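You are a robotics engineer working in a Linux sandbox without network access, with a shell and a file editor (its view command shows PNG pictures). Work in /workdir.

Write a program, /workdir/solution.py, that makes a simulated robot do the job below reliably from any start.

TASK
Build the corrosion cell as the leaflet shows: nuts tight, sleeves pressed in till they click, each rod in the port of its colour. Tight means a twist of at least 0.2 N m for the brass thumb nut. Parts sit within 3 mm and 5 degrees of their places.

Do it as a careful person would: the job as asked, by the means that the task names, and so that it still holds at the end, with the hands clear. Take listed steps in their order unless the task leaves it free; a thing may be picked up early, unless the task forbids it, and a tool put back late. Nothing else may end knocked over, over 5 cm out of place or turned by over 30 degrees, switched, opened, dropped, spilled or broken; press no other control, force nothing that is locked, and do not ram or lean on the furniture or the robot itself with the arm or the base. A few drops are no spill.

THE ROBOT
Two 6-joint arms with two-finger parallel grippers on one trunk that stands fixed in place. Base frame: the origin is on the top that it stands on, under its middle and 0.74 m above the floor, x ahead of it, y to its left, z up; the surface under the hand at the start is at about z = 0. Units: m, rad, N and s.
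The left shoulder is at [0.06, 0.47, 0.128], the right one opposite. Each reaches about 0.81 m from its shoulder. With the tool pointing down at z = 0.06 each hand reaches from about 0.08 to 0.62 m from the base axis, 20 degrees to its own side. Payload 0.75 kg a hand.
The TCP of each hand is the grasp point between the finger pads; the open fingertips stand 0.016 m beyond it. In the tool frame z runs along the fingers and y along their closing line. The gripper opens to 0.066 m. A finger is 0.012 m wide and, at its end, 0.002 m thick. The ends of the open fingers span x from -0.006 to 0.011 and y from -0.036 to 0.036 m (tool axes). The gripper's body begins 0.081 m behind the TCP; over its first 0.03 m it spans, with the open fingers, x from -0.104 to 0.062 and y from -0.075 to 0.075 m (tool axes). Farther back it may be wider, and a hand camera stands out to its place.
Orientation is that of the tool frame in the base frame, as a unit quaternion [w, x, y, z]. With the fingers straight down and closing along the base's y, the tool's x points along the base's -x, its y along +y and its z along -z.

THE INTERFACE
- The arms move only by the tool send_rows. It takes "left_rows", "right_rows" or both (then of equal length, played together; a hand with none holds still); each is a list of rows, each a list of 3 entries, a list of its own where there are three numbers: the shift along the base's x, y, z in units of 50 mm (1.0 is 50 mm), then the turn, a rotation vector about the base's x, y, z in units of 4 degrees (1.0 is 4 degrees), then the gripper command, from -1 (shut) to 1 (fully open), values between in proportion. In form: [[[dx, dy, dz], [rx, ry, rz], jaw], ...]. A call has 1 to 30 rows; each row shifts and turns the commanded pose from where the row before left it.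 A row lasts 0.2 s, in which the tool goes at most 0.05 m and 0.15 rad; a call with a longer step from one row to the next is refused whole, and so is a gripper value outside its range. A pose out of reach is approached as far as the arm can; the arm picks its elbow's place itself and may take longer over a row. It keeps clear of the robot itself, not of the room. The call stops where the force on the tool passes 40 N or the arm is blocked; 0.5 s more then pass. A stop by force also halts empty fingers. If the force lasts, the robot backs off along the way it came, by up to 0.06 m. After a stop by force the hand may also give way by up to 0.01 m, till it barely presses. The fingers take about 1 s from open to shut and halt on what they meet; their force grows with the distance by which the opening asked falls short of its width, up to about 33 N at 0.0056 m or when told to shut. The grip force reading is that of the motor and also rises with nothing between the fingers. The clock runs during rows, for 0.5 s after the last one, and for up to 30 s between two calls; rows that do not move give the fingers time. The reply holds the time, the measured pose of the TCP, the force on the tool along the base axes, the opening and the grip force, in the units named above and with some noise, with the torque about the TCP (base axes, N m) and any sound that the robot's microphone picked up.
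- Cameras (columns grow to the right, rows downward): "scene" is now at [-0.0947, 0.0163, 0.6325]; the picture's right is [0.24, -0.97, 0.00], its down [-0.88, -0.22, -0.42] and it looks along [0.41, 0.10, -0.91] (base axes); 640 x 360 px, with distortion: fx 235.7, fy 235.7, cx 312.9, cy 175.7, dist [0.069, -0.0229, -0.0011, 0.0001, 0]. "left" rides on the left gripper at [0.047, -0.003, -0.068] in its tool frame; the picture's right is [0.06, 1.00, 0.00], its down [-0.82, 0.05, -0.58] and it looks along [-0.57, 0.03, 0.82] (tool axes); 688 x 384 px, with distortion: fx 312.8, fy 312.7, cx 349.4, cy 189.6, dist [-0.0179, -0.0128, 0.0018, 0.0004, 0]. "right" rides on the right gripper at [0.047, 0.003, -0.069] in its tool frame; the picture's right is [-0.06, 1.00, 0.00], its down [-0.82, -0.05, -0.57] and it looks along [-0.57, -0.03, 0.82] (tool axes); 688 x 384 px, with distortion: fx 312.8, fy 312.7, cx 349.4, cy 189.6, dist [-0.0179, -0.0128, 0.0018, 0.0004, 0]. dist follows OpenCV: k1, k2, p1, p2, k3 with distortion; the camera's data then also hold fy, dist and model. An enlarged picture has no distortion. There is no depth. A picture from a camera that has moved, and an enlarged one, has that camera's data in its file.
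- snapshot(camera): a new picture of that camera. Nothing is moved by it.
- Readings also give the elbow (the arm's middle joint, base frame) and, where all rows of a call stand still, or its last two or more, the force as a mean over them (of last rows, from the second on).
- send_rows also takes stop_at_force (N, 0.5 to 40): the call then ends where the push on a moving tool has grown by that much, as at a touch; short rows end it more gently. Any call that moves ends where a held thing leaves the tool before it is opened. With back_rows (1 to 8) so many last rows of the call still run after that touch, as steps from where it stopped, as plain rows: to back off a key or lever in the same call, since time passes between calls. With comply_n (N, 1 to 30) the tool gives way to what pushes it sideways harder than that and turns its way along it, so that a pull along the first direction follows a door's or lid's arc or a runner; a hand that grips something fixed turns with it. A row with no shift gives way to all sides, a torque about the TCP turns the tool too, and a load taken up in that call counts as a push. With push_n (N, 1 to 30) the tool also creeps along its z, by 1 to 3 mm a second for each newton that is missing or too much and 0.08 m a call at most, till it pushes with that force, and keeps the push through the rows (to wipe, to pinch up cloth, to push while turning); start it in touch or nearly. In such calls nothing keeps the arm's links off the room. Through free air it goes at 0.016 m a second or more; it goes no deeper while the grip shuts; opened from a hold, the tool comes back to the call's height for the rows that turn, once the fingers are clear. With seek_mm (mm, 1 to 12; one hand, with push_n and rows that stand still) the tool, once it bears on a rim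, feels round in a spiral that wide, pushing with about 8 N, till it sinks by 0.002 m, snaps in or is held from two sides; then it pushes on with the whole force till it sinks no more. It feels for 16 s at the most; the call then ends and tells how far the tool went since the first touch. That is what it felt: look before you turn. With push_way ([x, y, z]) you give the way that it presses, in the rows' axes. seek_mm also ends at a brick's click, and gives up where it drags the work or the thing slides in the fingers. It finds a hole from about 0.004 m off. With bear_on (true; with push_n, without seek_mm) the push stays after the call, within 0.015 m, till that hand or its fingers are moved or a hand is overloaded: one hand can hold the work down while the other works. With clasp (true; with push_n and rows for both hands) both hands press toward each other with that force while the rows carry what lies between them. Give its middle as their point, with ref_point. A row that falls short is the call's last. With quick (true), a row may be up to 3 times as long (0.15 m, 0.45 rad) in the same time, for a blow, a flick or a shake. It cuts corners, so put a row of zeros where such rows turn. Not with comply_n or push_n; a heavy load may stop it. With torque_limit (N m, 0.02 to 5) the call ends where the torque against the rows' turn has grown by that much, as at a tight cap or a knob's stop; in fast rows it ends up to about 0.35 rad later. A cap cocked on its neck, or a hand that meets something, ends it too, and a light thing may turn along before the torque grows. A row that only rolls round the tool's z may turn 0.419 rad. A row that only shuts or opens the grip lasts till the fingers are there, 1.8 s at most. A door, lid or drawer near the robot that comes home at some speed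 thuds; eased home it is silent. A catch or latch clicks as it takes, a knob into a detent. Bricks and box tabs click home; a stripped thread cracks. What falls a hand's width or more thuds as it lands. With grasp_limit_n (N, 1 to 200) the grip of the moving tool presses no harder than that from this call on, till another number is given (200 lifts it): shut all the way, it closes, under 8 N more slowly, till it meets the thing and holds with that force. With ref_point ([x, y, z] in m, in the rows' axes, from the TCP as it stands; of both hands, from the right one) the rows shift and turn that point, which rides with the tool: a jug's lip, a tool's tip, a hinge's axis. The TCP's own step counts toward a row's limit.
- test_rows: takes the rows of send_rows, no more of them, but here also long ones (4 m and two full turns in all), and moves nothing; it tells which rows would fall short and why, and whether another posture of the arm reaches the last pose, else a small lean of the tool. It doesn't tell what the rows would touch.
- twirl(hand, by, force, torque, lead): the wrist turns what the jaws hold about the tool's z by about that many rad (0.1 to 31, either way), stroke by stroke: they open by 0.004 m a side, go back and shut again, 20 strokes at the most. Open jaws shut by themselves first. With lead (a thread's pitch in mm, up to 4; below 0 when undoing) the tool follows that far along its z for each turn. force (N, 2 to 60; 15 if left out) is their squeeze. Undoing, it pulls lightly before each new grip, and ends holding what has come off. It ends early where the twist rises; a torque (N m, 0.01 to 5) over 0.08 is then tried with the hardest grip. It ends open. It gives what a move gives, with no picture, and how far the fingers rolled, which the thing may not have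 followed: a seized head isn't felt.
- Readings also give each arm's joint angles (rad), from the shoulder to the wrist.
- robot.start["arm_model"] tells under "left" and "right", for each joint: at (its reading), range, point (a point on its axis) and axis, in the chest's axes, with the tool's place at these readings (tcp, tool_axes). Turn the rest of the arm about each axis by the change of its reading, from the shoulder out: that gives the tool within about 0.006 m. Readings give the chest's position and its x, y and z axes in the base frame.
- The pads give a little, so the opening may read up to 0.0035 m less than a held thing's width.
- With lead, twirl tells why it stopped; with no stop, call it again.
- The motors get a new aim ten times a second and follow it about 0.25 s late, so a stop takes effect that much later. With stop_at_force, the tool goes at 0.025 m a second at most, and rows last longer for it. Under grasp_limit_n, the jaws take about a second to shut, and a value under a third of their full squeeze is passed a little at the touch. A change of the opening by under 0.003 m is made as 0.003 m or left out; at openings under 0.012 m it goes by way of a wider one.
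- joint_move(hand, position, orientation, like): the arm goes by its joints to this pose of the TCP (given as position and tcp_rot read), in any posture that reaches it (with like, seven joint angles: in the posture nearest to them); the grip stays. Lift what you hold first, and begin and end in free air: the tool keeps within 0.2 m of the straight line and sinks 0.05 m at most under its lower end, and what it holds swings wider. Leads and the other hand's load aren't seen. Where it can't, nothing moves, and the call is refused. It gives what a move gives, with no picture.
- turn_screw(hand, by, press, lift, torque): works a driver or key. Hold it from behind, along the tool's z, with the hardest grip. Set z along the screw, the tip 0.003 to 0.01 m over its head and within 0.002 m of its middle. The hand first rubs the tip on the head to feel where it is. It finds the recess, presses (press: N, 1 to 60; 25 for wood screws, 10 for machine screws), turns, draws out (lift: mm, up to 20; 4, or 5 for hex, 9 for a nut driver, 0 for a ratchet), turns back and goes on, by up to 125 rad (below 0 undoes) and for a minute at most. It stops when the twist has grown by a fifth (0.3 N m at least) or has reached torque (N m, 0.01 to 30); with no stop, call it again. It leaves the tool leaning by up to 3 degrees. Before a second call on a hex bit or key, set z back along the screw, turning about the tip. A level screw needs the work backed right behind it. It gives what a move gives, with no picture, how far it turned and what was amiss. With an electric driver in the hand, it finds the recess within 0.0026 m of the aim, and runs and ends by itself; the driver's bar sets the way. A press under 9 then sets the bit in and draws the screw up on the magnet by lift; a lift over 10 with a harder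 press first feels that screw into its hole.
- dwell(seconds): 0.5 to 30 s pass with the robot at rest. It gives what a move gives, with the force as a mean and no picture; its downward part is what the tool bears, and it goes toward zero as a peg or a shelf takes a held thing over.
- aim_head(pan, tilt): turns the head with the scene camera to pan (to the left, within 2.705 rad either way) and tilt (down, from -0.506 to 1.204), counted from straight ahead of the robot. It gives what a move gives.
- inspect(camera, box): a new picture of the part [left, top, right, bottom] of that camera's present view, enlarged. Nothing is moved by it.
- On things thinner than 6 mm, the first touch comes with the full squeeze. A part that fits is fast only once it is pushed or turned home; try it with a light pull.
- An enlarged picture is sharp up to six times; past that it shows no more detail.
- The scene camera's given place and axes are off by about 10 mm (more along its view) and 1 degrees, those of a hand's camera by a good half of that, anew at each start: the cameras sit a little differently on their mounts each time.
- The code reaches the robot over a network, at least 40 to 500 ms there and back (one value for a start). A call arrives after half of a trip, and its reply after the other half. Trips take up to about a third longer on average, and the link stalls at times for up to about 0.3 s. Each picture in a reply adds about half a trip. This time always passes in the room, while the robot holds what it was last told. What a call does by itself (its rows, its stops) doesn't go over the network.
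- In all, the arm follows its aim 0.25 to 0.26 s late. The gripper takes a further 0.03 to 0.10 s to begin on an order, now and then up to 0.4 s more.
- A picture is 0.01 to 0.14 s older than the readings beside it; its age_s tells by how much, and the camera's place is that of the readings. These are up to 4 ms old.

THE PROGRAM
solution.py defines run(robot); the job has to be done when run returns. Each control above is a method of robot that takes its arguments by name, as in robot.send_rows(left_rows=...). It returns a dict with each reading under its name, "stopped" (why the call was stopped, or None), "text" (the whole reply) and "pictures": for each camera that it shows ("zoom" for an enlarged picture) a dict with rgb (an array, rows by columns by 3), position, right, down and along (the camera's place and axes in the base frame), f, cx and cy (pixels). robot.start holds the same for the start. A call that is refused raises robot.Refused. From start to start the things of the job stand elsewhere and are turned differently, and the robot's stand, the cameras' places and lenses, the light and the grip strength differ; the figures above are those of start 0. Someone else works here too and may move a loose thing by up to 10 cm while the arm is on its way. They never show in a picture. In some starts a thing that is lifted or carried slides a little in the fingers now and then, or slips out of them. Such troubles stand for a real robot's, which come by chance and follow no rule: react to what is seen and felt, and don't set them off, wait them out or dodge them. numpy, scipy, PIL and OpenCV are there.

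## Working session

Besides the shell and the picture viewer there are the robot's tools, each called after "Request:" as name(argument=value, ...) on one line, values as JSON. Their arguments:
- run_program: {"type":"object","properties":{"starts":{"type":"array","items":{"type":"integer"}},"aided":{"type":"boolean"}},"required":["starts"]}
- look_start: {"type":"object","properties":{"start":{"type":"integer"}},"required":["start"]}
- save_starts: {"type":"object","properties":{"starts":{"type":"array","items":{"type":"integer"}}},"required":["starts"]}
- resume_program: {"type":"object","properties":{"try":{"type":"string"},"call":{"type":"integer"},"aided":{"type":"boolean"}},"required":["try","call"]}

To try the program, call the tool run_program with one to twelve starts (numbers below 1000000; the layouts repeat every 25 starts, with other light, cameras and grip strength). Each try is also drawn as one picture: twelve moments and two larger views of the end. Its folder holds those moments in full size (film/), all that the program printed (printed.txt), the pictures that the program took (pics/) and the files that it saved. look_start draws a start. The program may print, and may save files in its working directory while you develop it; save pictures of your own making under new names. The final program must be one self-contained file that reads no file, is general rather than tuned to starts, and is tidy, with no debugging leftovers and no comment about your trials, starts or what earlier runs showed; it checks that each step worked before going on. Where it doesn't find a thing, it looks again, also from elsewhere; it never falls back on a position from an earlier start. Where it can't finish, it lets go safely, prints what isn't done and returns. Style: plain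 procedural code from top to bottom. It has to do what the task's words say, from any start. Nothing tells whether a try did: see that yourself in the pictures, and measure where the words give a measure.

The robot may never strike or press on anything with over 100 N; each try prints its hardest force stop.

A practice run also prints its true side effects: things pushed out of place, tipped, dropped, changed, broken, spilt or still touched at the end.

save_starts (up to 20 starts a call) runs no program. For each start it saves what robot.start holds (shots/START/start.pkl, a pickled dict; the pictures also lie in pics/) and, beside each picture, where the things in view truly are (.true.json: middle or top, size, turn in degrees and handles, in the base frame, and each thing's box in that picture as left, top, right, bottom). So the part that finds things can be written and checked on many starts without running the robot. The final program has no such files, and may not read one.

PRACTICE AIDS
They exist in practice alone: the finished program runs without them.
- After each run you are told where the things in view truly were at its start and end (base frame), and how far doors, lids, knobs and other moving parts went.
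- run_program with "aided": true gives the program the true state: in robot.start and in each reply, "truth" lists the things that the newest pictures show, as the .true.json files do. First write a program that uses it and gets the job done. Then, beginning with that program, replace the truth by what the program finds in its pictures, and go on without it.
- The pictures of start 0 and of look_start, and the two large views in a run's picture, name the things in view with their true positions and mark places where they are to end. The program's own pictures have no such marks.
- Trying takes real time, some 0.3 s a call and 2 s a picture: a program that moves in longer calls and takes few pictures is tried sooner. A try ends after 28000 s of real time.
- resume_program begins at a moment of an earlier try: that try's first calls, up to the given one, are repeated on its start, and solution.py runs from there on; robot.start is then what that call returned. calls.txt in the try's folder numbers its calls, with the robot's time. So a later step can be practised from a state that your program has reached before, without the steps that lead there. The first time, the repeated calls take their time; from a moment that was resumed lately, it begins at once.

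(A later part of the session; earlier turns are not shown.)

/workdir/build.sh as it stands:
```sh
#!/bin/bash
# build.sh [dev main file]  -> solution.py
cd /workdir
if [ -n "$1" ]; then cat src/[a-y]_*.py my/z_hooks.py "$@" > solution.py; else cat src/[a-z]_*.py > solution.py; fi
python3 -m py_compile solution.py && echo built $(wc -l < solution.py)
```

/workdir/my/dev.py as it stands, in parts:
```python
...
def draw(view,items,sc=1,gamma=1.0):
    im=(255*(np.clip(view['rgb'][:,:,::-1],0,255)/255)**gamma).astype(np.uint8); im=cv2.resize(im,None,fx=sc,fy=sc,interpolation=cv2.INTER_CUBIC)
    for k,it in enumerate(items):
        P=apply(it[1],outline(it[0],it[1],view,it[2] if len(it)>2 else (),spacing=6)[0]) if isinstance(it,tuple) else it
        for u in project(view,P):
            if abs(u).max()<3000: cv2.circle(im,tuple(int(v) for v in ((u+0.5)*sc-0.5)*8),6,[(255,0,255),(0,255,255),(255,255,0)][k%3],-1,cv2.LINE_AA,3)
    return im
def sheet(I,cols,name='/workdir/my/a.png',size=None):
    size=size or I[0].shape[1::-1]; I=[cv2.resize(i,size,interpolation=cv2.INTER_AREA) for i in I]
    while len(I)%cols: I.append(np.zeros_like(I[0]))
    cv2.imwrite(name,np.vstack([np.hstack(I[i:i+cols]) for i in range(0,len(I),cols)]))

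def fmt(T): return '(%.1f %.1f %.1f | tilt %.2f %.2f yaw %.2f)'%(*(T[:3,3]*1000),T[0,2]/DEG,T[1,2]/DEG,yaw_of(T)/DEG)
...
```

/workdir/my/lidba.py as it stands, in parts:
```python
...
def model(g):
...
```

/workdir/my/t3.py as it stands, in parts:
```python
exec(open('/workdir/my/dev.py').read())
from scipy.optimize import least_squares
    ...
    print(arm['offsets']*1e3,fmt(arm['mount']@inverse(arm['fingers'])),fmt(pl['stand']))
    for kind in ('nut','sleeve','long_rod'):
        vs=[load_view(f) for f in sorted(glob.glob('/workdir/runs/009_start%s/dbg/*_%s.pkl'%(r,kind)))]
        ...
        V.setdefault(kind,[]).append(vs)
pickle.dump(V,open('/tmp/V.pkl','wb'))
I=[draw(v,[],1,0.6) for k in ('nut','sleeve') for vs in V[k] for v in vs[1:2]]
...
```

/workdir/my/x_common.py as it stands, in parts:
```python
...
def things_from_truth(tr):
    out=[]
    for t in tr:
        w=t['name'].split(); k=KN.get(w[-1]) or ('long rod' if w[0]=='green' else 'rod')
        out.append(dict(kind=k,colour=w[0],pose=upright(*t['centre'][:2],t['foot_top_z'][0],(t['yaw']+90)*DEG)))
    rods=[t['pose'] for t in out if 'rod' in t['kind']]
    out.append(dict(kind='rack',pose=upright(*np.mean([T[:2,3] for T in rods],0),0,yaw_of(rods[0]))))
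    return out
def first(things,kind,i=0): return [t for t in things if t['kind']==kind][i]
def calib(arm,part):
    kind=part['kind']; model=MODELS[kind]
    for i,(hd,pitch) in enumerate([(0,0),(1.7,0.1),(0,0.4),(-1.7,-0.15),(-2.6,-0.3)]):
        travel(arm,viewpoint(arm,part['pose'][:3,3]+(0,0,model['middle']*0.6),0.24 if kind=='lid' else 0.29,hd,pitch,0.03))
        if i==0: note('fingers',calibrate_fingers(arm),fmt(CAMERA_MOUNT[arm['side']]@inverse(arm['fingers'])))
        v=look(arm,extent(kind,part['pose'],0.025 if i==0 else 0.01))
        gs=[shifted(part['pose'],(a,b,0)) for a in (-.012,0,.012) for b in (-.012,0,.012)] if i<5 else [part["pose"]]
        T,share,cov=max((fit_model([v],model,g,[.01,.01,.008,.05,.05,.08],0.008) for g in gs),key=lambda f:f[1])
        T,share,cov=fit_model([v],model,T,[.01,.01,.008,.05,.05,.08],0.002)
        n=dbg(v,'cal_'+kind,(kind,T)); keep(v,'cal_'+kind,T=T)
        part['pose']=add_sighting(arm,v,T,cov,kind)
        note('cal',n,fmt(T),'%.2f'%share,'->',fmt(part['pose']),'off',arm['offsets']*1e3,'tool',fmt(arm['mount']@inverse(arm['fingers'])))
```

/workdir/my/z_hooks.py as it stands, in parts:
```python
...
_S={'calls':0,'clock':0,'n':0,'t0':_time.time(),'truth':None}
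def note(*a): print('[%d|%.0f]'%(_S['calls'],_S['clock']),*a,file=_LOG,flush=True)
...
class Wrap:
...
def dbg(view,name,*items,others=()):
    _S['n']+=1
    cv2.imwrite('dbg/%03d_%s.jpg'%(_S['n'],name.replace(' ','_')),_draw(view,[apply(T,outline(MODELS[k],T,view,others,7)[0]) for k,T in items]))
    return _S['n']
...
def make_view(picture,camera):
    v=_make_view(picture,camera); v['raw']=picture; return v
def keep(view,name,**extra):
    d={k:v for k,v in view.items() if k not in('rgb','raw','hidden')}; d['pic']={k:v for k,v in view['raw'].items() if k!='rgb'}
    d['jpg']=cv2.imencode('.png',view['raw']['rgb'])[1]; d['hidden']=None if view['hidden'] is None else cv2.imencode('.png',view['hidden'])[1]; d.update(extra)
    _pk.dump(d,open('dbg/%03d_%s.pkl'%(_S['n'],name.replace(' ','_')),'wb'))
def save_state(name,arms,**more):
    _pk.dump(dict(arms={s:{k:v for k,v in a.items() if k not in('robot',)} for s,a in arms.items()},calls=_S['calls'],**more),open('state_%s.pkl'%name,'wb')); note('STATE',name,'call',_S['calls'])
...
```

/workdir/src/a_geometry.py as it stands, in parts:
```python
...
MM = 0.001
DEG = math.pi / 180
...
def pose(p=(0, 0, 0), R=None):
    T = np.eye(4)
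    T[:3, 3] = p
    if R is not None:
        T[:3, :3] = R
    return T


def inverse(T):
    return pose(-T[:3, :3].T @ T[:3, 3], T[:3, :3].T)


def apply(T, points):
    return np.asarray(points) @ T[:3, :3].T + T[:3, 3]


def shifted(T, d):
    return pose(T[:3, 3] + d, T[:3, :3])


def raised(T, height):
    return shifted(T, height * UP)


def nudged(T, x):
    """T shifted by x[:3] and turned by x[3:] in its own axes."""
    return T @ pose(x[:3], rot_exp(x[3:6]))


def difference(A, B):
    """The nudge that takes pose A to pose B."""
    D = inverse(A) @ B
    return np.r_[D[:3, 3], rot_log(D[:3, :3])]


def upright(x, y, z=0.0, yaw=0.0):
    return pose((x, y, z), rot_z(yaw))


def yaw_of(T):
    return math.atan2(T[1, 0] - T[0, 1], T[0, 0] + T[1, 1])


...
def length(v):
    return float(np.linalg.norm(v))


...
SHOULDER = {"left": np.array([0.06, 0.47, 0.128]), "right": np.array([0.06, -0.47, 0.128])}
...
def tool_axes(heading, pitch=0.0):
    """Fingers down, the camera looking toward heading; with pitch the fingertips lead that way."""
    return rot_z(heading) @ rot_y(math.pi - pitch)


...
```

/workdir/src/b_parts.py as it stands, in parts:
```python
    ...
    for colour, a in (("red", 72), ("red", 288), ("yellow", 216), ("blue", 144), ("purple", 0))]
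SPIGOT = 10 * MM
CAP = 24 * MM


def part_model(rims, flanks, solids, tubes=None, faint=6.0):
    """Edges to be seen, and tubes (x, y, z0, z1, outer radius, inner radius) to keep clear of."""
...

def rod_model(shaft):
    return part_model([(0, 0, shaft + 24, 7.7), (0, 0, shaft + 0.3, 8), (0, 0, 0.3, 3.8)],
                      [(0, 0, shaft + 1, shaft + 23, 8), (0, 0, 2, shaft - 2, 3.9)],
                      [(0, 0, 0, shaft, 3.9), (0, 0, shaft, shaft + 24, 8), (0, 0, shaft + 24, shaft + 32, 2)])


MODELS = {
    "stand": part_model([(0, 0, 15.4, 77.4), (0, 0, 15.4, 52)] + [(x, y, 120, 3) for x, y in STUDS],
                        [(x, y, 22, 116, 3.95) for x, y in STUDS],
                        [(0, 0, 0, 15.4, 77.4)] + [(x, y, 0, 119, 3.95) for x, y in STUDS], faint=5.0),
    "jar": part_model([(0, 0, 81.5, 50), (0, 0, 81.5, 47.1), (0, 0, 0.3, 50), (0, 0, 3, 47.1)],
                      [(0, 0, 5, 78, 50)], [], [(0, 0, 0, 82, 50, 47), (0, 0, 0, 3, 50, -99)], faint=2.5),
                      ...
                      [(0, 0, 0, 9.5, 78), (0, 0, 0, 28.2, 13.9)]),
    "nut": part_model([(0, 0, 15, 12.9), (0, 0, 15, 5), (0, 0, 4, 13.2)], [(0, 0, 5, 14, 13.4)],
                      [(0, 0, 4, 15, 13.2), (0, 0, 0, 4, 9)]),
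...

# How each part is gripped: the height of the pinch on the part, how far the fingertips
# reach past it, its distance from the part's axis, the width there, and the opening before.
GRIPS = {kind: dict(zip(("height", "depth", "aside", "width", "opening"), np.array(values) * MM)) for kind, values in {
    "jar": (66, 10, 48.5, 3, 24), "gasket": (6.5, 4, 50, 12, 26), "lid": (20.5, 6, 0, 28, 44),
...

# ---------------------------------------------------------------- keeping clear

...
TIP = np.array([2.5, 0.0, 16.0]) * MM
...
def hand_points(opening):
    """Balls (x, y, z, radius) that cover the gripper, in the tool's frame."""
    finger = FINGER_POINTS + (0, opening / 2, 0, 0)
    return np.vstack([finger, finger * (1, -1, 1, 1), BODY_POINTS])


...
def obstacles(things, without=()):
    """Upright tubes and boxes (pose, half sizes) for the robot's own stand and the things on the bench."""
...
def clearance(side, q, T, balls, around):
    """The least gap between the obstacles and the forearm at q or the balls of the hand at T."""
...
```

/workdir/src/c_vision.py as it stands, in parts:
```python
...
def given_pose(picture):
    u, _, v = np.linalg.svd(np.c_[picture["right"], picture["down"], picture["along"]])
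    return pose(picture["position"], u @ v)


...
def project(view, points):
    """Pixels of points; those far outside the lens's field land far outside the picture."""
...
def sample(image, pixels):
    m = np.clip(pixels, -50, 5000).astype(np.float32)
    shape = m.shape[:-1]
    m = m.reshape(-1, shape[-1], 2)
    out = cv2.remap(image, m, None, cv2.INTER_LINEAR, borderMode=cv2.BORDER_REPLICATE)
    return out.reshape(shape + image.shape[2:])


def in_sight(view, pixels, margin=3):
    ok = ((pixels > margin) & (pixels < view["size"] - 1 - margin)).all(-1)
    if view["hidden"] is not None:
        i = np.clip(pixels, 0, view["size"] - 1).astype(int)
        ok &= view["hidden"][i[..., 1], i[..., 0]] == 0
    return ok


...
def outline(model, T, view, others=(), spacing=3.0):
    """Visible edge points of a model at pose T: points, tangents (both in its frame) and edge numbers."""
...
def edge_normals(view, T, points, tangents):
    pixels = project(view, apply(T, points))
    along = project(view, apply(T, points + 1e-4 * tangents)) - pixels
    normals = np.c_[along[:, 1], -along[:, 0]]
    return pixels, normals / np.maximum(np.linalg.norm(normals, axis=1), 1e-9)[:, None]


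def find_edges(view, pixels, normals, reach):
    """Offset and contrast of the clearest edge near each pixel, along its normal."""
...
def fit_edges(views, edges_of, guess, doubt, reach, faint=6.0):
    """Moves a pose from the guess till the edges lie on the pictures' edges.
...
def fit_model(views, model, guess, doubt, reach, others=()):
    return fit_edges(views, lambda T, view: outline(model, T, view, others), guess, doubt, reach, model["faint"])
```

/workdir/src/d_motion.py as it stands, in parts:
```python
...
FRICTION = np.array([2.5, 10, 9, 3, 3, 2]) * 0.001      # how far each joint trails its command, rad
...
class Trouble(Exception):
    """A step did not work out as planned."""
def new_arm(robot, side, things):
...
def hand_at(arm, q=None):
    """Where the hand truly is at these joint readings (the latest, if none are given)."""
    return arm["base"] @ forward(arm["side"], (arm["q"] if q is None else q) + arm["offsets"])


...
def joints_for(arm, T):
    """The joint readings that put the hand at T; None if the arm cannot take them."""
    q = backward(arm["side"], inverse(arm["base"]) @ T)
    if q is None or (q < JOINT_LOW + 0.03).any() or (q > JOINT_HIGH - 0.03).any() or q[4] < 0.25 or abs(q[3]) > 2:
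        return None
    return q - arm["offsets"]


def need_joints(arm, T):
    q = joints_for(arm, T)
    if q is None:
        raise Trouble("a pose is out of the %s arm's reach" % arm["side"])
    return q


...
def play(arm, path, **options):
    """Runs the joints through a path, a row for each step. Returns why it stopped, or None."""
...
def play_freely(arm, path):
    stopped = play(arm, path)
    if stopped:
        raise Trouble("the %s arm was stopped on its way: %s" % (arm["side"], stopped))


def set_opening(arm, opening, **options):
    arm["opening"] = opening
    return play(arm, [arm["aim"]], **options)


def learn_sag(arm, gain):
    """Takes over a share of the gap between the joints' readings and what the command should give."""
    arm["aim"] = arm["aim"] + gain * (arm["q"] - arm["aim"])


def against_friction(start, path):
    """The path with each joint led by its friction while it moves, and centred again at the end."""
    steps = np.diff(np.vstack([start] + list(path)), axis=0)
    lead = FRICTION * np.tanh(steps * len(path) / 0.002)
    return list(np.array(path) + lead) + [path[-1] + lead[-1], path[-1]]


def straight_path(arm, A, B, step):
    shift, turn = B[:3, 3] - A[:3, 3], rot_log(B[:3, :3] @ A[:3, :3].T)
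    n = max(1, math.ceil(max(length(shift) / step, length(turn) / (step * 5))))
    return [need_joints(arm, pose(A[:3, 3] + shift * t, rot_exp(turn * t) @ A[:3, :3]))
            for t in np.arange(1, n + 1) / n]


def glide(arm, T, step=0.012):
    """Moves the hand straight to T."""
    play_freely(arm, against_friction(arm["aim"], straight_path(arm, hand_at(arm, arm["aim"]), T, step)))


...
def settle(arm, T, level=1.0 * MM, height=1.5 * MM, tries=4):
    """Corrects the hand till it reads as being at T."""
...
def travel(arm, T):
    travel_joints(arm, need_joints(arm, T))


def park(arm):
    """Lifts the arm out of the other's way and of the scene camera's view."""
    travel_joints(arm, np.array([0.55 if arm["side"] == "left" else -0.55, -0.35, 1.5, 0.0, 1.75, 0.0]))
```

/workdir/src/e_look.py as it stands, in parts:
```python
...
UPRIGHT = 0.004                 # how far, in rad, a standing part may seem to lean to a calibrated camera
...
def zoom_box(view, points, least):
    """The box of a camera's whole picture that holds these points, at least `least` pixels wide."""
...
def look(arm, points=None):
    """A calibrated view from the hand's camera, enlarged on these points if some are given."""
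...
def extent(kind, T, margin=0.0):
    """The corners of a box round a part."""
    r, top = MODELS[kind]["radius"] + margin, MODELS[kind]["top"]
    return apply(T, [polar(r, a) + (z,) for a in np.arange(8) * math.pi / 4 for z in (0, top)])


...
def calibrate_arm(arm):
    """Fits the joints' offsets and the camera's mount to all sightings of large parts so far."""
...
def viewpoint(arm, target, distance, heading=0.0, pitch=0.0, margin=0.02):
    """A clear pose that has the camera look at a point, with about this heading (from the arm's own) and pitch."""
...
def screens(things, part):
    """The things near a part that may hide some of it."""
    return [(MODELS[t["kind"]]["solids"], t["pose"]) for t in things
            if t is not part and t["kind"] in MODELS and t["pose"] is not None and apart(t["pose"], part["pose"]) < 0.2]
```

View /workdir/my/a.png

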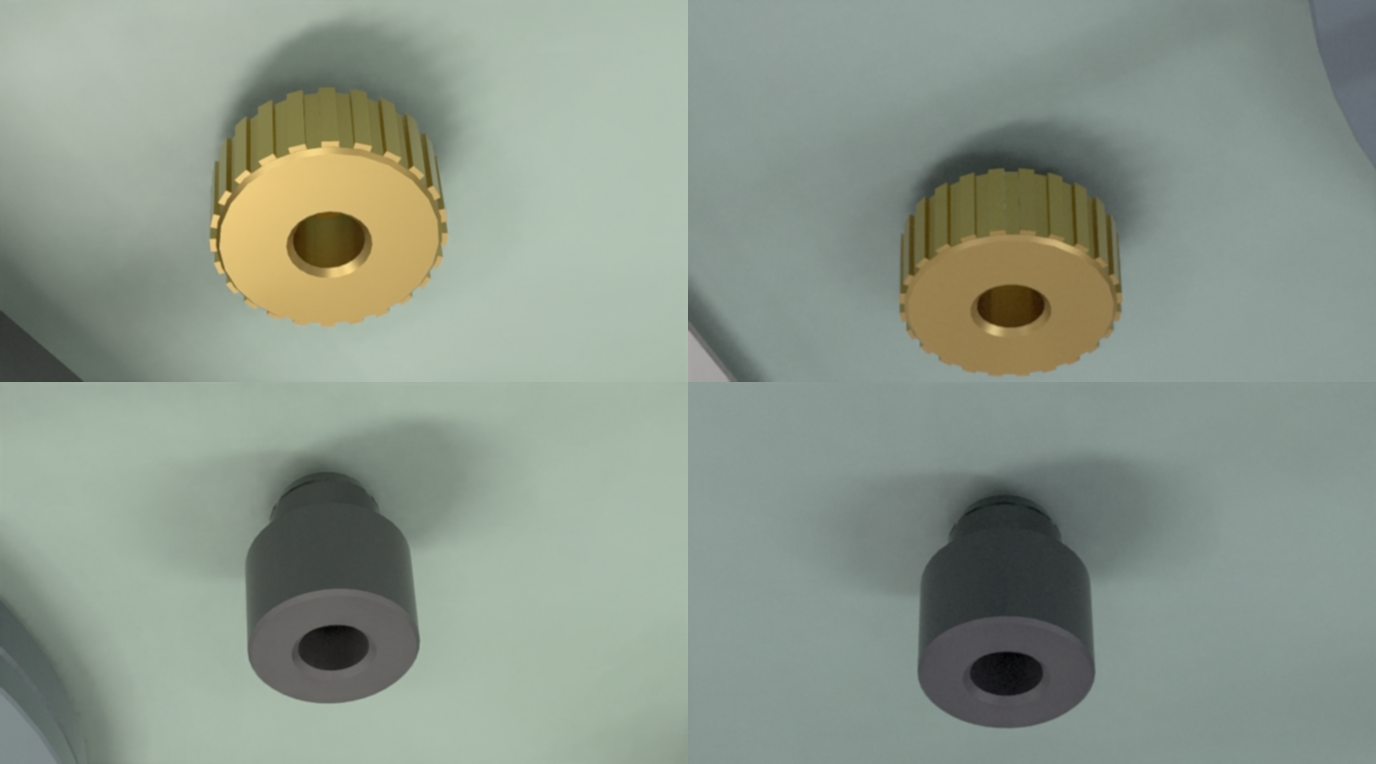

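```bash
cd /workdir && cat > my/t4.py <<'EOF'
exec(open('/workdir/my/dev.py').read())
V=pickle.load(open('/tmp/V.pkl','rb'))
def mk(kind,p):
    if kind=='nut':   # top z, top r, hole r(top chamfer), hole r (inner), hole z, bottom z, outer r
        return part_model([(0,0,p[0],p[1]),(0,0,p[0],p[2]),(0,0,p[4],p[3]),(0,0,p[5],p[6]),(0,0,p[7],p[6])],[(0,0,p[5]+1,p[7]-1,p[6])],[(0,0,p[5],p[0]-1.5,p[6]-.5)])
    if kind=='sleeve': # top z, r, hole r, hole z, head bottom z, spigot r, foot r
        return part_model([(0,0,p[0],p[1]),(0,0,p[3],p[2]),(0,0,p[4],p[5]),(0,0,0.3,p[7])],[(0,0,p[4]+1,p[0]-1,p[5]),(0,0,3,p[4]-1,p[6])],[(0,0,p[4],p[0],p[5]-.1),(0,0,1.5,p[4],p[6])])
    return part_model([(0,0,p[0],p[1]),(0,0,p[2],p[3]),(0,0,p[6],p[5])],[(0,0,p[2]+1,p[0]-1,p[3]),(0,0,38,p[2]-2,p[4]),(0,0,p[0]+1,p[6]-1,p[5])],[(0,0,0,p[2],p[4]),(0,0,p[2],p[0],p[3]-.1),(0,0,p[0],p[6],p[5])])
P0={'nut':[15,12.7,5,4.2,14.2,3,13.5,14.3],'sleeve':[23,10.3,4.3,22,10,10.4,7,6.2],'long_rod':[133,7.8,109,8,3.9,1.8,141]}
I=[]
for kind in P0:
    p=np.array(P0[kind],float); z0=6*MM if kind=='long_rod' else 0
    Ts=[]; 
    for vs in V[kind]:
        xy=np.mean([v['T'][:2,3] for v in vs],0)
        for v in vs: Ts.append(fit_model([v],mk(kind,p),upright(*xy,z0),[.004,.004,1e-4,0,0,0],0.005)[0])
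    views=[v for vs in V[kind] for v in vs]; n=len(p)
    for it,reach in enumerate((5,5,4,3,3,2,2,2)):
        A=[];b=[];W=[]
        for i,v in enumerate(views):
            m=mk(kind,p); pts,tan,num=outline(m,Ts[i],v); px,nr=edge_normals(v,Ts[i],pts,tan); off,con=find_edges(v,px,nr,reach)
            J=np.zeros((len(pts),n+3*len(views)))
            for k in range(n):
                q=p.copy(); q[k]+=0.01; m2=mk(kind,q); E=m['rims']; P=pts.copy()
                for j,(e,e2) in enumerate(zip(m['rims']+m['flanks'],m2['rims']+m2['flanks'])):
                    s=num==j; P[s,:2]*=e2[-1]/e[-1]
                    if j<len(m['rims']): P[s,2]+=e2[2]-e[2]
                J[:,k]=((project(v,apply(Ts[i],P))-px)*nr).sum(1)/0.01
            for k in range(3): J[:,n+3*i+k]=((project(v,apply(Ts[i],pts+np.eye(3)[k]*1e-5))-px)*nr).sum(1)/0.01
            A.append(J);b.append(off);W.append(np.clip(con/6-.5,0,1)/(1+(off/(reach/2))**2)/2)
        for i in range(len(views)):
            g=i//3*3
            for k in range(2):
                J=np.zeros((1,n+3*len(views))); J[0,n+3*i+k]+=1; J[0,[n+3*j+k for j in range(g,g+3)]]-=1/3
                A.append(J); b.append([-(Ts[i][k,3]-np.mean([Ts[j][k,3] for j in range(g,g+3)]))*1e3]); W.append([1/0.15])
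            J=np.zeros((1,n+3*len(views))); J[0,n+3*i+2]=1; A.append(J); b.append([(z0-Ts[i][2,3])*1e3]); W.append([1/0.3])
        A.append(np.eye(n,n+3*len(views))); b.append(P0[kind]-p); W.append(np.full(n,1/2.))
        A=np.vstack(A);b=np.concatenate(b);W=np.concatenate(W); x=np.linalg.lstsq(A*W[:,None],b*W,rcond=None)[0]
        p+=x[:n]; Ts=[shifted(T,x[n+3*i:n+3*i+3]*MM) for i,T in enumerate(Ts)]
    print(kind,p,[ (T[:3,3]*1e3).round(1).tolist() for T in Ts])
    for v,T in list(zip(views,Ts))[:6:]: I.append(draw(v,[(mk(kind,p),T)],1,0.7))
sheet([I[i] for i in (0,1,4,6,7,10,12,13,16)],3,size=(516,288))
EOF
python3 my/t4.py
```

```text
nut [16.17 12.98  5.11  4.31 15.3   4.73 13.47 15.62] [[312.4, -188.0, -0.2], [312.6, -188.1, -0.2], [312.7, -188.2, -0.4], [458.9, 21.3, -0.2], [459.2, 21.4, 0.5], [458.7, 21.6, 0.6]]
sleeve [22.26 10.45  4.31 21.97  9.3  10.45  7.    6.73] [[130.3, -77.2, 0.5], [130.6, -77.4, 0.2], [130.5, -77.3, 0.4], [160.2, -7.0, -0.6], [160.8, -7.1, -0.7], [160.4, -6.9, -0.4]]
long_rod [131.17   8.   106.82   7.94   4.07   2.01 140.88] [[390.7, -202.4, 5.9], [390.8, -202.5, 5.8], [390.8, -202.4, 5.9], [409.7, -293.3, 6.0], [409.4, -293.0, 6.2], [409.6, -293.1, 6.1]]
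```

View /workdir/my/a.png

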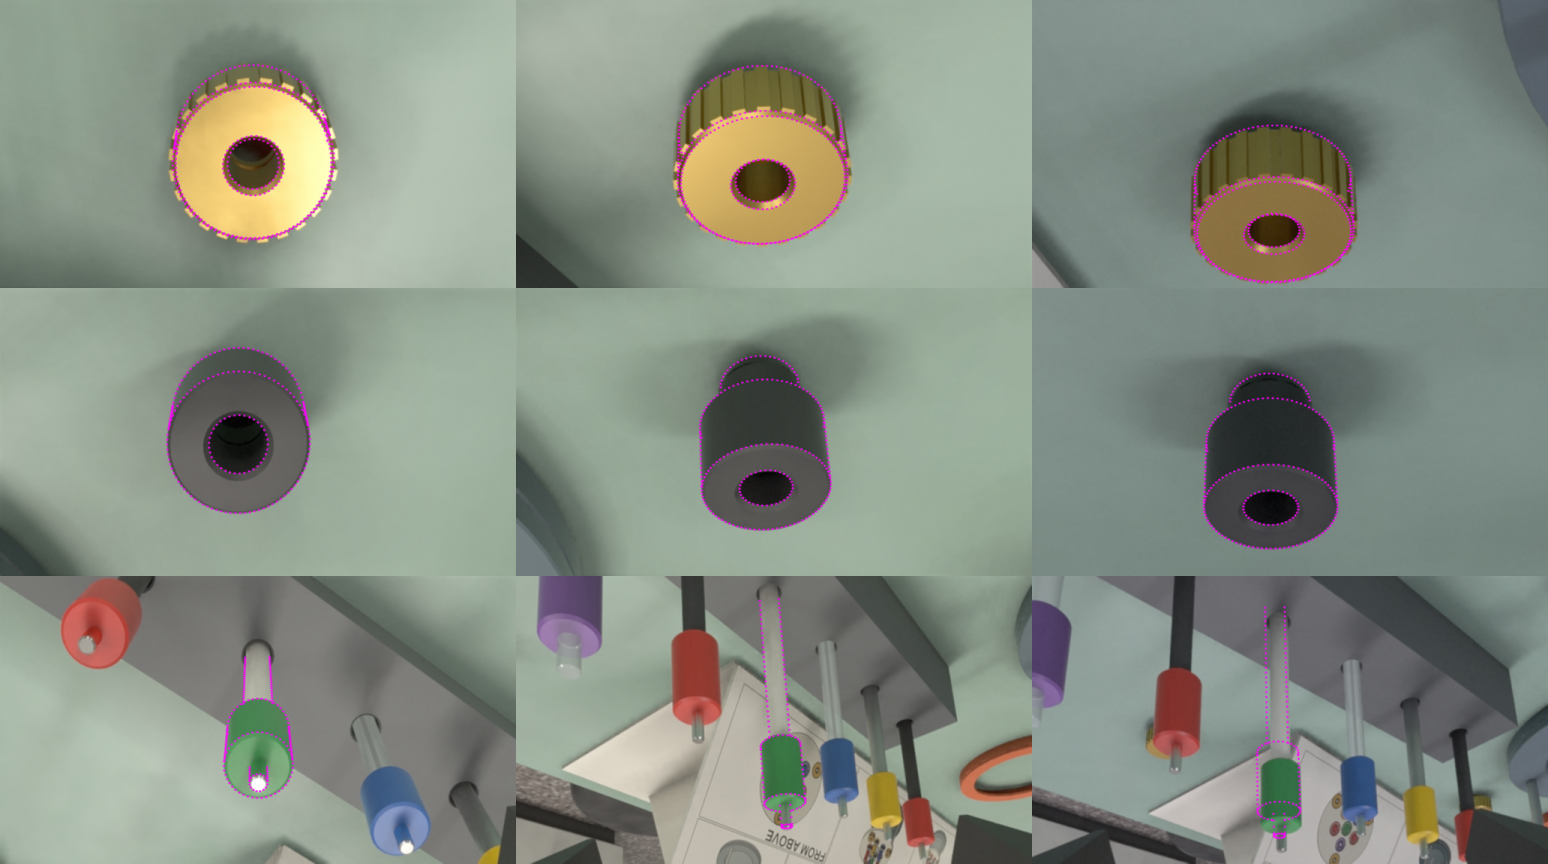

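```bash
cd /workdir
python3 - <<'EOF'
s=open('src/b_parts.py').read()
a=s.index('def rod_model'); b=s.index('MODELS = {')
s=s[:a]+'''def rod_model(shaft):
    return part_model([(0, 0, shaft + 23.8, 7.9), (0, 0, shaft + 0.2, 7.9), (0, 0, 0.6, 3.9)],
                      [(0, 0, shaft + 1, shaft + 23, 8), (0, 0, 2, shaft - 2, 4)],
                      [(0, 0, 0, shaft, 3.9), (0, 0, shaft, shaft + 24, 7.9), (0, 0, shaft + 24, shaft + 34, 2.5)])


'''+s[b:]
a=s.index('    "nut": part_model'); b=s.index('}\n\n# How each')
s=s[:a]+'''    "nut": part_model([(0, 0, 16, 13.0), (0, 0, 15.2, 4.3), (0, 0, 4.5, 13.5)], [(0, 0, 5.5, 14.5, 13.5)],
                      [(0, 0, 4.5, 15, 13.0), (0, 0, 0, 4.5, 8)], [(0, 0, 0, 16, 13.8, -99)]),
    "sleeve": part_model([(0, 0, 22.4, 10.45), (0, 0, 22.1, 4.3), (0, 0, 9.3, 10.45), (0, 0, 0.5, 6.7)],
                         [(0, 0, 10, 21.5, 10.5), (0, 0, 3, 8, 7)], [(0, 0, 9, 22.4, 10.35), (0, 0, 1.5, 9, 6.9)]),
    "rod": rod_model(89),
    "long rod": rod_model(107),
'''+s[b:]
s=s.replace('SPIGOT = 10 * MM\nCAP = 24 * MM\n','SPIGOT = 9 * MM\n')
a=s.index('# How each part'); b=s.index('# ---------------------------------------------------------------- keeping clear')
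s=s[:a]+'''# How each part is gripped: the height of the pinch on the part, how far the fingertips reach
# past it, its distance from the part's axis, the width there, and the opening before.
GRIPS = {kind: dict(zip(("height", "depth", "aside", "width", "opening"), np.array(values) * MM)) for kind, values in {
    "jar": (70, 10, 48.5, 3, 24), "gasket": (6.5, 4, 50, 12, 26), "lid": (20.5, 6, 0, 28, 44),
    "nut": (11, 6, 0, 27, 42), "sleeve": (17, 5, 0, 21, 35), "rod": (103, 8, 0, 16, 28),
    "long rod": (121, 8, 0, 16, 28)}.items()}


'''+s[b:]
open('src/b_parts.py','w').write(s)

s=open('src/c_vision.py').read()
s=s.rstrip('\n')+'''


def edge_scores(view, model, T, shifts, blur, others=()):
    """How well the model's edges meet the picture's when it is shifted by each of these."""
    points, tangents, _ = outline(model, T, view, others)
    if len(points) < 12:
        return np.zeros(len(shifts))
    some = np.linspace(0, len(points) - 1, min(len(points), 110)).astype(int)
    normals = edge_normals(view, T, points[some], tangents[some])[1]
    pixels = project(view, apply(T, points[some]) + shifts[:, None])
    soft = cv2.GaussianBlur(view["rgb"], (0, 0), blur)
    soft = np.sqrt(soft + 15) * 20
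    du, dv = (sample(cv2.Sobel(soft, cv2.CV_32F, *d) / 8 * blur * 2.5, pixels) for d in ((1, 0), (0, 1)))
    across = np.linalg.norm(du * normals[:, :1] + dv * normals[:, 1:], axis=2)
    along = np.linalg.norm(du * normals[:, 1:] - dv * normals[:, :1], axis=2)
    seen = in_sight(view, pixels)
    return (np.tanh((across - along) / (2 * model["faint"])) * seen).sum(1) / np.maximum(seen.sum(1), 0.7 * len(some))


def search_model(view, model, guess, radius, doubt, others=(), turns=(0.0,), count=4):
    """Fits of a model at the best matching places within a radius of the guess, the best first."""
    distance = length(apply(guess, (0, 0, model["middle"])) - view["camera"][:3, 3])
    step = max(radius / 45, 0.8 * MM, 1.5 * distance / view["f"][0])
    ticks = np.arange(-int(radius / step), int(radius / step) + 1) * step
    shifts = np.array([(x, y, 0) for x in ticks for y in ticks if math.hypot(x, y) <= radius])
    blur, starts = max(1.0, 0.6 * step * view["f"][0] / distance), []
    for turn in turns:
        T = guess @ upright(0, 0, 0, turn)
        scores = edge_scores(view, model, T, shifts, blur, others)
        for _ in range(count):
            i = scores.argmax()
            starts.append((scores[i], shifted(T, shifts[i])))
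            scores[np.linalg.norm(shifts - shifts[i], axis=1) < 3 * step] = -1
    starts.sort(key=lambda start: -start[0])
    fits = [fit_model([view], model, T, doubt, 2 * step + doubt[2] / 2, others) for _, T in starts[:count]]
    return sorted(fits, key=lambda fit: -fit[1])


'''
open('src/c_vision.py','w').write(s)
EOF
cat > my/t5.py <<'EOF'
exec(open('/workdir/my/dev.py').read())
import time
V=pickle.load(open('/tmp/V.pkl','rb'))
for kind in V:
    k=kind.replace('_',' ')
    for vs in V[kind]:
        for v in vs:
            t=time.time(); g=upright(v['T'][0,3]+0.004,v['T'][1,3]-0.003,0.006 if 'rod' in k else 0)
            F=search_model(v,MODELS[k],g,0.015,[.003,.003,.001,.004,.004,0],[([(0,0,0,0.036,0.02)],g)] if 'rod' in k else ())
            print(k,fmt(F[0][0]),np.array([f[1] for f in F]),'%.2fs'%(time.time()-t))
EOF
python3 my/t5.py
```

```text
nut (312.4 -187.9 -0.2 | tilt -0.01 0.01 yaw -0.00) [0.8  0.79 0.32 0.21] 0.12s
nut (312.7 -187.8 -0.3 | tilt 0.03 0.02 yaw 0.00) [0.66 0.66 0.65 0.23] 0.11s
nut (312.6 -188.2 -0.6 | tilt 0.02 -0.02 yaw -0.00) [0.83 0.82 0.82 0.82] 0.11s
nut (459.0 21.3 -0.1 | tilt 0.01 0.01 yaw -0.00) [0.58 0.58 0.58 0.21] 0.12s
nut (459.4 22.0 0.2 | tilt -0.03 0.01 yaw 0.00) [0.63 0.63 0.62 0.62] 0.11s
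nut (458.7 21.7 0.5 | tilt 0.01 0.02 yaw 0.00) [0.72 0.72 0.71 0.2 ] 0.11s
sleeve (130.3 -77.2 0.4 | tilt -0.04 -0.10 yaw -0.00) [0.89 0.89 0.89 0.13] 0.12s
sleeve (130.6 -77.3 0.1 | tilt 0.00 -0.16 yaw -0.00) [0.86 0.86 0.85 0.1 ] 0.14s
sleeve (130.4 -77.3 0.3 | tilt 0.10 -0.00 yaw 0.00) [0.89 0.89 0.16 0.12] 0.12s
sleeve (160.3 -6.9 -1.1 | tilt -0.12 -0.05 yaw -0.00) [0.91 0.91 0.91 0.1 ] 0.12s
sleeve (160.8 -6.7 -1.1 | tilt -0.02 -0.09 yaw -0.00) [0.83 0.82 0.19 0.13] 0.13s
sleeve (160.1 -6.7 -0.9 | tilt 0.00 0.08 yaw -0.00) [0.87 0.87 0.86 0.1 ] 0.12s
long rod (390.3 -202.5 6.6 | tilt 0.12 0.02 yaw -0.00) [0.95 0.94 0.94 0.23] 0.10s
long rod (390.3 -203.3 6.5 | tilt 0.02 0.03 yaw -0.00) [0.77 0.76 0.74 0.74] 0.11s
long rod (391.2 -203.0 6.6 | tilt -0.06 0.02 yaw 0.00) [0.9  0.88 0.87 0.67] 0.09s
long rod (414.5 -285.0 5.8 | tilt 0.13 -0.02 yaw -0.00) [0.88 0.88 0.23 0.18] 0.10s
long rod (416.7 -283.5 6.8 | tilt 0.16 -0.12 yaw -0.00) [0.75 0.74 0.44 0.42] 0.09s
long rod (414.4 -284.3 6.6 | tilt -0.01 0.04 yaw -0.00) [0.84 0.57 0.41 0.39] 0.09s
```

```bash
cd /workdir && cat > src/f_handle.py <<'EOF'
# ---------------------------------------------------------------- choosing grips

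def grasp_pose(kind, T, heading, pitch, way):
    """The hand's pose on a part at T; for a ring, way tells which side of it is pinched."""
    grip, R = GRIPS[kind], tool_axes(heading, pitch)
    pinch = apply(T, (0, 0, grip["height"])) + way * grip["aside"] * R[:, 1]
    return pose(pinch - R @ (0 if kind == "nut" else 2 * MM, 0, TIP[2] - grip["depth"]), R)


def pose_cost(arm, T, others, balls, around):
    """How awkward or tight it is to have the hand at T and at the other poses; None if it cannot be."""
    postures = [joints_for(arm, P) for P in [T] + others]
    if any(q is None or abs(q - postures[0]).max() > 1.2 for q in postures):
        return None
    gap = min(clearance(arm["side"], q, P, balls, around) for q, P in zip(postures, [T] + others))
    return None if gap < 1.5 * MM else max(map(strain, postures)) + 0.008 / min(gap, 0.03)


def backed_off(T, distance):
    return shifted(T, -distance * T[:3, 2])


def pick_cost(arm, part, T, around):
    kind = part["kind"]
    return pose_cost(arm, T, [backed_off(T, HOVER), raised(T, LIFT[kind])], hand_points(GRIPS[kind]["opening"]), around)


def place_cost(arm, kind, T, rise, around):
    return pose_cost(arm, T, [raised(T, rise)], hand_points(GRIPS[kind]["width"] + LOOSE), around)


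def plan_grasp(arms, part, seat, rise, pitches):
    """The best arm, heading, pitch and way to take a part such that it can then be put on its seat."""
    kind, best = part["kind"], None
    headings = np.arange(24) * 15 * DEG
    for arm in arms:
        around = obstacles(arm["things"], [part])
        for pitch in pitches:
            for way in (1, -1) if GRIPS[kind]["aside"] else (1,):
                base = (1.5 if pitch >= 0 else 2.2) * abs(pitch)
                if best is not None and base + 0.5 >= best[0]:
                    continue
                picks = [pick_cost(arm, part, grasp_pose(kind, part["pose"], h, pitch, way), around) for h in headings]
                turn = yaw_of(seat) - yaw_of(part["pose"])
                places = [place_cost(arm, kind, grasp_pose(kind, seat, h + turn, pitch, way), rise, around)
                          for h in headings]
                if kind != "lid":
                    places = [min((c for c in places if c is not None), default=None)] * len(headings)
                for heading, a, b in zip(headings, picks, places):
                    if a is not None and b is not None and (best is None or base + a + b < best[0]):
                        best = (base + a + b, arm, (heading, pitch, way))
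    return best


def place_pose(arm, seat, rise):
    """The seat, turned about its axis as suits the arm best unless the part is keyed."""
    kind, around = arm["load"]["kind"], obstacles(arm["things"], [arm["load"]])
    seats = [seat @ upright(0, 0, 0, turn) for turn in np.arange(1 if kind == "lid" else 36) * 10 * DEG]
    costs = [(place_cost(arm, kind, S @ inverse(arm["grip"]), rise, around), i) for i, S in enumerate(seats)]
    costs = [c for c in costs if c[0] is not None]
    if not costs:
        raise Trouble("the %s cannot be put in its place as it is held" % kind)
    return seats[min(costs)[1]]


# ---------------------------------------------------------------- taking hold

HOVER = 0.045
LOOSE = 0.009
LIFT = {"jar": 0.04, "gasket": 0.04, "lid": 0.04, "nut": 0.04, "sleeve": 0.04, "rod": 0.055, "long rod": 0.055}


def measure(arm, part, radius, view=None):
    """Finds a standing part within a radius of where it is thought to be."""
    kind, things = part["kind"], arm["things"]
    view = view or look(arm, extent(kind, part["pose"], radius))
    lean = 0.02 if "rod" in kind else UPRIGHT
    keyed = kind in ("stand", "lid")
    others = screens(things, part) + ([([(0, 0, 0, 0.036, 0.02)], part["pose"])] if "rod" in kind else [])
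    doubt = [0.003, 0.003, 0.0015, lean, lean, 0.05 if keyed else 0]
    T, share, _ = search_model(view, MODELS[kind], part["pose"], radius, doubt, others)[0]
    note('measure',kind,dbg(view,kind,(kind,T),others=others),fmt(T),'%.2f'%share,'was',fmt(part['pose'])); keep(view,kind,T=T)
    if share < 0.45:
        return False
    part["pose"] = T if "rod" in kind else upright(*T[:3, 3], yaw_of(T))
    return True


def see_load(arm, view=None):
    """Measures how the held part sits in the fingers. Returns whether it is there."""
    kind = arm["load"]["kind"]
    view = view or look(arm, extent(kind, hand_at(arm) @ arm["grip"], 0.006))
    hand, model = hand_at(arm), MODELS[kind]
    pinch = hand @ pose((0, 0, 0.008))
    part = inverse(pinch) @ hand @ arm["grip"]

    def edges_of(T, view):
        points, tangents, _ = outline(model, T @ part, view)
        return apply(part, points), tangents @ part[:3, :3].T

    doubt = [0.002, 0.001, 0.002, 0.02, 0.05, 0.03 if kind in ("lid", "jar", "gasket") else 0]
    fits = [fit_edges([view], edges_of, nudged(pinch, np.array(x)), doubt, 0.003, model["faint"])
            for x in [(0,) * 6, (0, 0, 0.003, 0, 0, 0), (0, 0, 0, 0, 0.04, 0), (0, 0, 0, 0, -0.04, 0)]]
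    T, share, _ = max(fits, key=lambda fit: fit[1])
    note('load',kind,dbg(view,'load_'+kind,(kind,T@part)),'%.2f'%share,difference(pinch,T)*[1e3,1e3,1e3,57.3,57.3,57.3],fmt(T@part)); keep(view,'load_'+kind,T=T@part,hand=hand)
    if share < 0.4:
        return False
    arm["grip"] = inverse(hand) @ T @ part
    return True


def pick(arm, part, how):
    kind, grip = part["kind"], GRIPS[part["kind"]]
    arm["opening"] = grip["opening"]
    travel(arm, backed_off(grasp_pose(kind, part["pose"], *how), HOVER))
    if not measure(arm, part, 0.012):
        raise Trouble("the %s is not where it was" % kind)
    T = grasp_pose(kind, part["pose"], *how)
    glide(arm, backed_off(T, 0.025))
    glide(arm, T, 0.008)
    note('at grasp',fmt(inverse(T)@hand_at(arm)))
    settle(arm, T, 1.2 * MM, 1.2 * MM)
    measure(arm, part, 0.003)
    note('settled',fmt(inverse(T)@hand_at(arm)))
    set_opening(arm, 0.0)
    note('closed',arm['width'],arm['reply'][arm['side']+'_grip_force'],fmt(inverse(T)@hand_at(arm)))
    if not grip["width"] - 0.0045 < arm["width"] < grip["width"] + 0.003:
        raise Trouble("the %s was missed" % kind)
    arm["load"], arm["grip"] = part, inverse(hand_at(arm)) @ part["pose"]
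    glide(arm, raised(hand_at(arm), LIFT[kind]), 0.01)
    learn_sag(arm, 1.0)
    if not see_load(arm):
        raise Trouble("the %s is not in the hand" % kind)


# ---------------------------------------------------------------- putting in place

def come_down(arm, T, rise=0.008):
    """Comes down on T from a little above, each joint from the side from which it will go on."""
    goal = need_joints(arm, T)
    back = need_joints(arm, raised(T, rise)) - goal
    back = np.sign(back) * np.maximum(abs(back), FRICTION)
    lead = FRICTION * np.sign(back)
    play_freely(arm, [goal + back + 1.5 * lead] * 2 + [goal + back * t - lead for t in (0.7, 0.35, 0.1, 0, 0)] + [goal])


def line_up(arm, target, tolerance):
    """Brings the held part to rest at the target pose."""
    for attempt in range(5):
        T = target @ inverse(arm["grip"])
        come_down(arm, T)
        view = look(arm, extent(arm["load"]["kind"], target, 0.006))
        error = difference(target, hand_at(arm) @ arm["grip"])
        note('line_up',error*[1e3,1e3,1e3,57.3,57.3,57.3])
        if length(error[:2]) < tolerance and abs(error[2]) < 2 * MM:
            return True
        learn_sag(arm, 1.0 if attempt == 0 else 0.7)
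    return False


def sink(arm, T, step=0.005, **options):
    """Lowers the hand straight to T. Returns how far above it the hand stays."""
    play(arm, against_friction(arm["aim"], straight_path(arm, hand_at(arm, arm["aim"]), T, step)), **options)
    note('sink',(hand_at(arm)[:3,3]-T[:3,3])*1e3,arm['force'],arm['width'])
    return hand_at(arm)[2, 3] - T[2, 3]


def let_go(arm, rise=0.05):
    kind = arm["load"]["kind"]
    arm["load"]["pose"] = hand_at(arm) @ arm["grip"]
    glide(arm, hand_at(arm))
    set_opening(arm, GRIPS[kind]["width"] + LOOSE)
    arm["load"] = None
    glide(arm, raised(hand_at(arm), rise), 0.01)


EOF
cat >> my/x_common.py <<'EOF'
def anchor(L,stand_pose_right,stand_pose_left):
    L['base']=stand_pose_right@inverse(stand_pose_left)@L['base']
def start_up(robot):
    things=things_from_truth(robot.start['truth']); things.append(dict(kind='leaflet',pose=upright(0.44,0,0)))
    arms={s:new_arm(robot,s,things) for s in SHOULDER}; L,R=arms['left'],arms['right']
    park(L); park(R); robot.aim_head(pan=0,tilt=1.0)
    stand=first(things,'stand'); calib(R,stand); park(R); SR=stand['pose']
    calib(L,first(things,'lid'),4); calib(L,stand,2,False); anchor(L,SR,stand['pose']); stand['pose']=SR
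    first(things,'lid')['pose']=calibrate_arm(L)['lid']
    save_state('cal',arms); return arms
def scene(robot,p,w=110):
    pic=robot.start['pictures']['scene']; v=make_view(pic,given_pose(pic))
    if 'scene' not in _S: _S['scene']=robot.snapshot(camera='scene')['pictures']['scene']
    v=make_view(_S['scene'],given_pose(_S['scene'])); r=robot.inspect(camera='scene',box=zoom_box(v,[p],w)); _S['n']+=1
    cv2.imwrite('dbg/%03d_scene.jpg'%_S['n'],r['pictures']['zoom']['rgb'][:,:,::-1])
    note('scene',_S['n'],[(t['name'].split()[-1],t['centre'],t['foot_top_z'],t.get('yaw')) for t in r.get('truth',[]) if length(np.subtract(t['centre'][:2],p[:2]))<0.08])
EOF
sed -i 's/^def calib(arm,part):/def calib(arm,part,count=5,fingers=True):/; s/(-1.7,-0.15),(-2.6,-0.3)\]):/(-1.7,-0.15),(-2.6,-0.3)][:count]):/; s/if i==0: note(.fingers./if i==0 and fingers: note("fingers"/' my/x_common.py
cat > my/x3.py <<'EOF'
exec(open('/workdir/my/x_common.py').read())
def simple(robot,arms,part,seat,rise,entry):
    c,arm,how=plan_grasp(arms,part,seat,rise,np.array([0,10,20,30,40])*DEG); note('plan',part['kind'],c,arm['side'],np.array(how)*57.3)
    pick(arm,part,how)
    S=place_pose(arm,seat,rise); travel(arm,raised(S,rise)@inverse(arm['grip'])); see_load(arm)
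    if rise>entry+0.02: glide(arm,raised(S,entry+0.004)@inverse(arm['grip']))
    line_up(arm,raised(S,entry),0.6*MM); see_load(arm); scene(robot,S[:3,3]+(0,0,0.02))
    T=S@inverse(arm['grip'])
    for h in (entry-0.008,0,-0.004,-0.008): sink(arm,raised(T,h))
    see_load(arm); let_go(arm); note('put',fmt(inverse(S)@part['pose'])); scene(robot,S[:3,3]+(0,0,0.02))
    return arm
def run(robot):
    robot=Wrap(robot); arms=start_up(robot); L,R=arms['left'],arms['right']; things=L['things']; stand=first(things,'stand')
    jar=first(things,'jar'); simple(robot,[L],jar,raised(stand['pose'],0.012),0.125,0.008)
    travel(L,viewpoint(L,jar['pose'][:3,3]+(0,0,0.06),0.2)); measure(L,jar,0.005)
    save_state('jar',arms)
    g=first(things,'gasket'); simple(robot,[L],g,raised(jar['pose'],0.075),0.05,0.012)
    travel(L,viewpoint(L,jar['pose'][:3,3]+(0,0,0.08),0.2)); measure(L,g,0.005)
    travel(L,viewpoint(L,jar['pose'][:3,3]+(0,0,0.08),0.2,0,0.9)); measure(L,g,0.005)
    save_state('gasket',arms)
EOF
./build.sh my/x3.py
```

```text
built 1074
```

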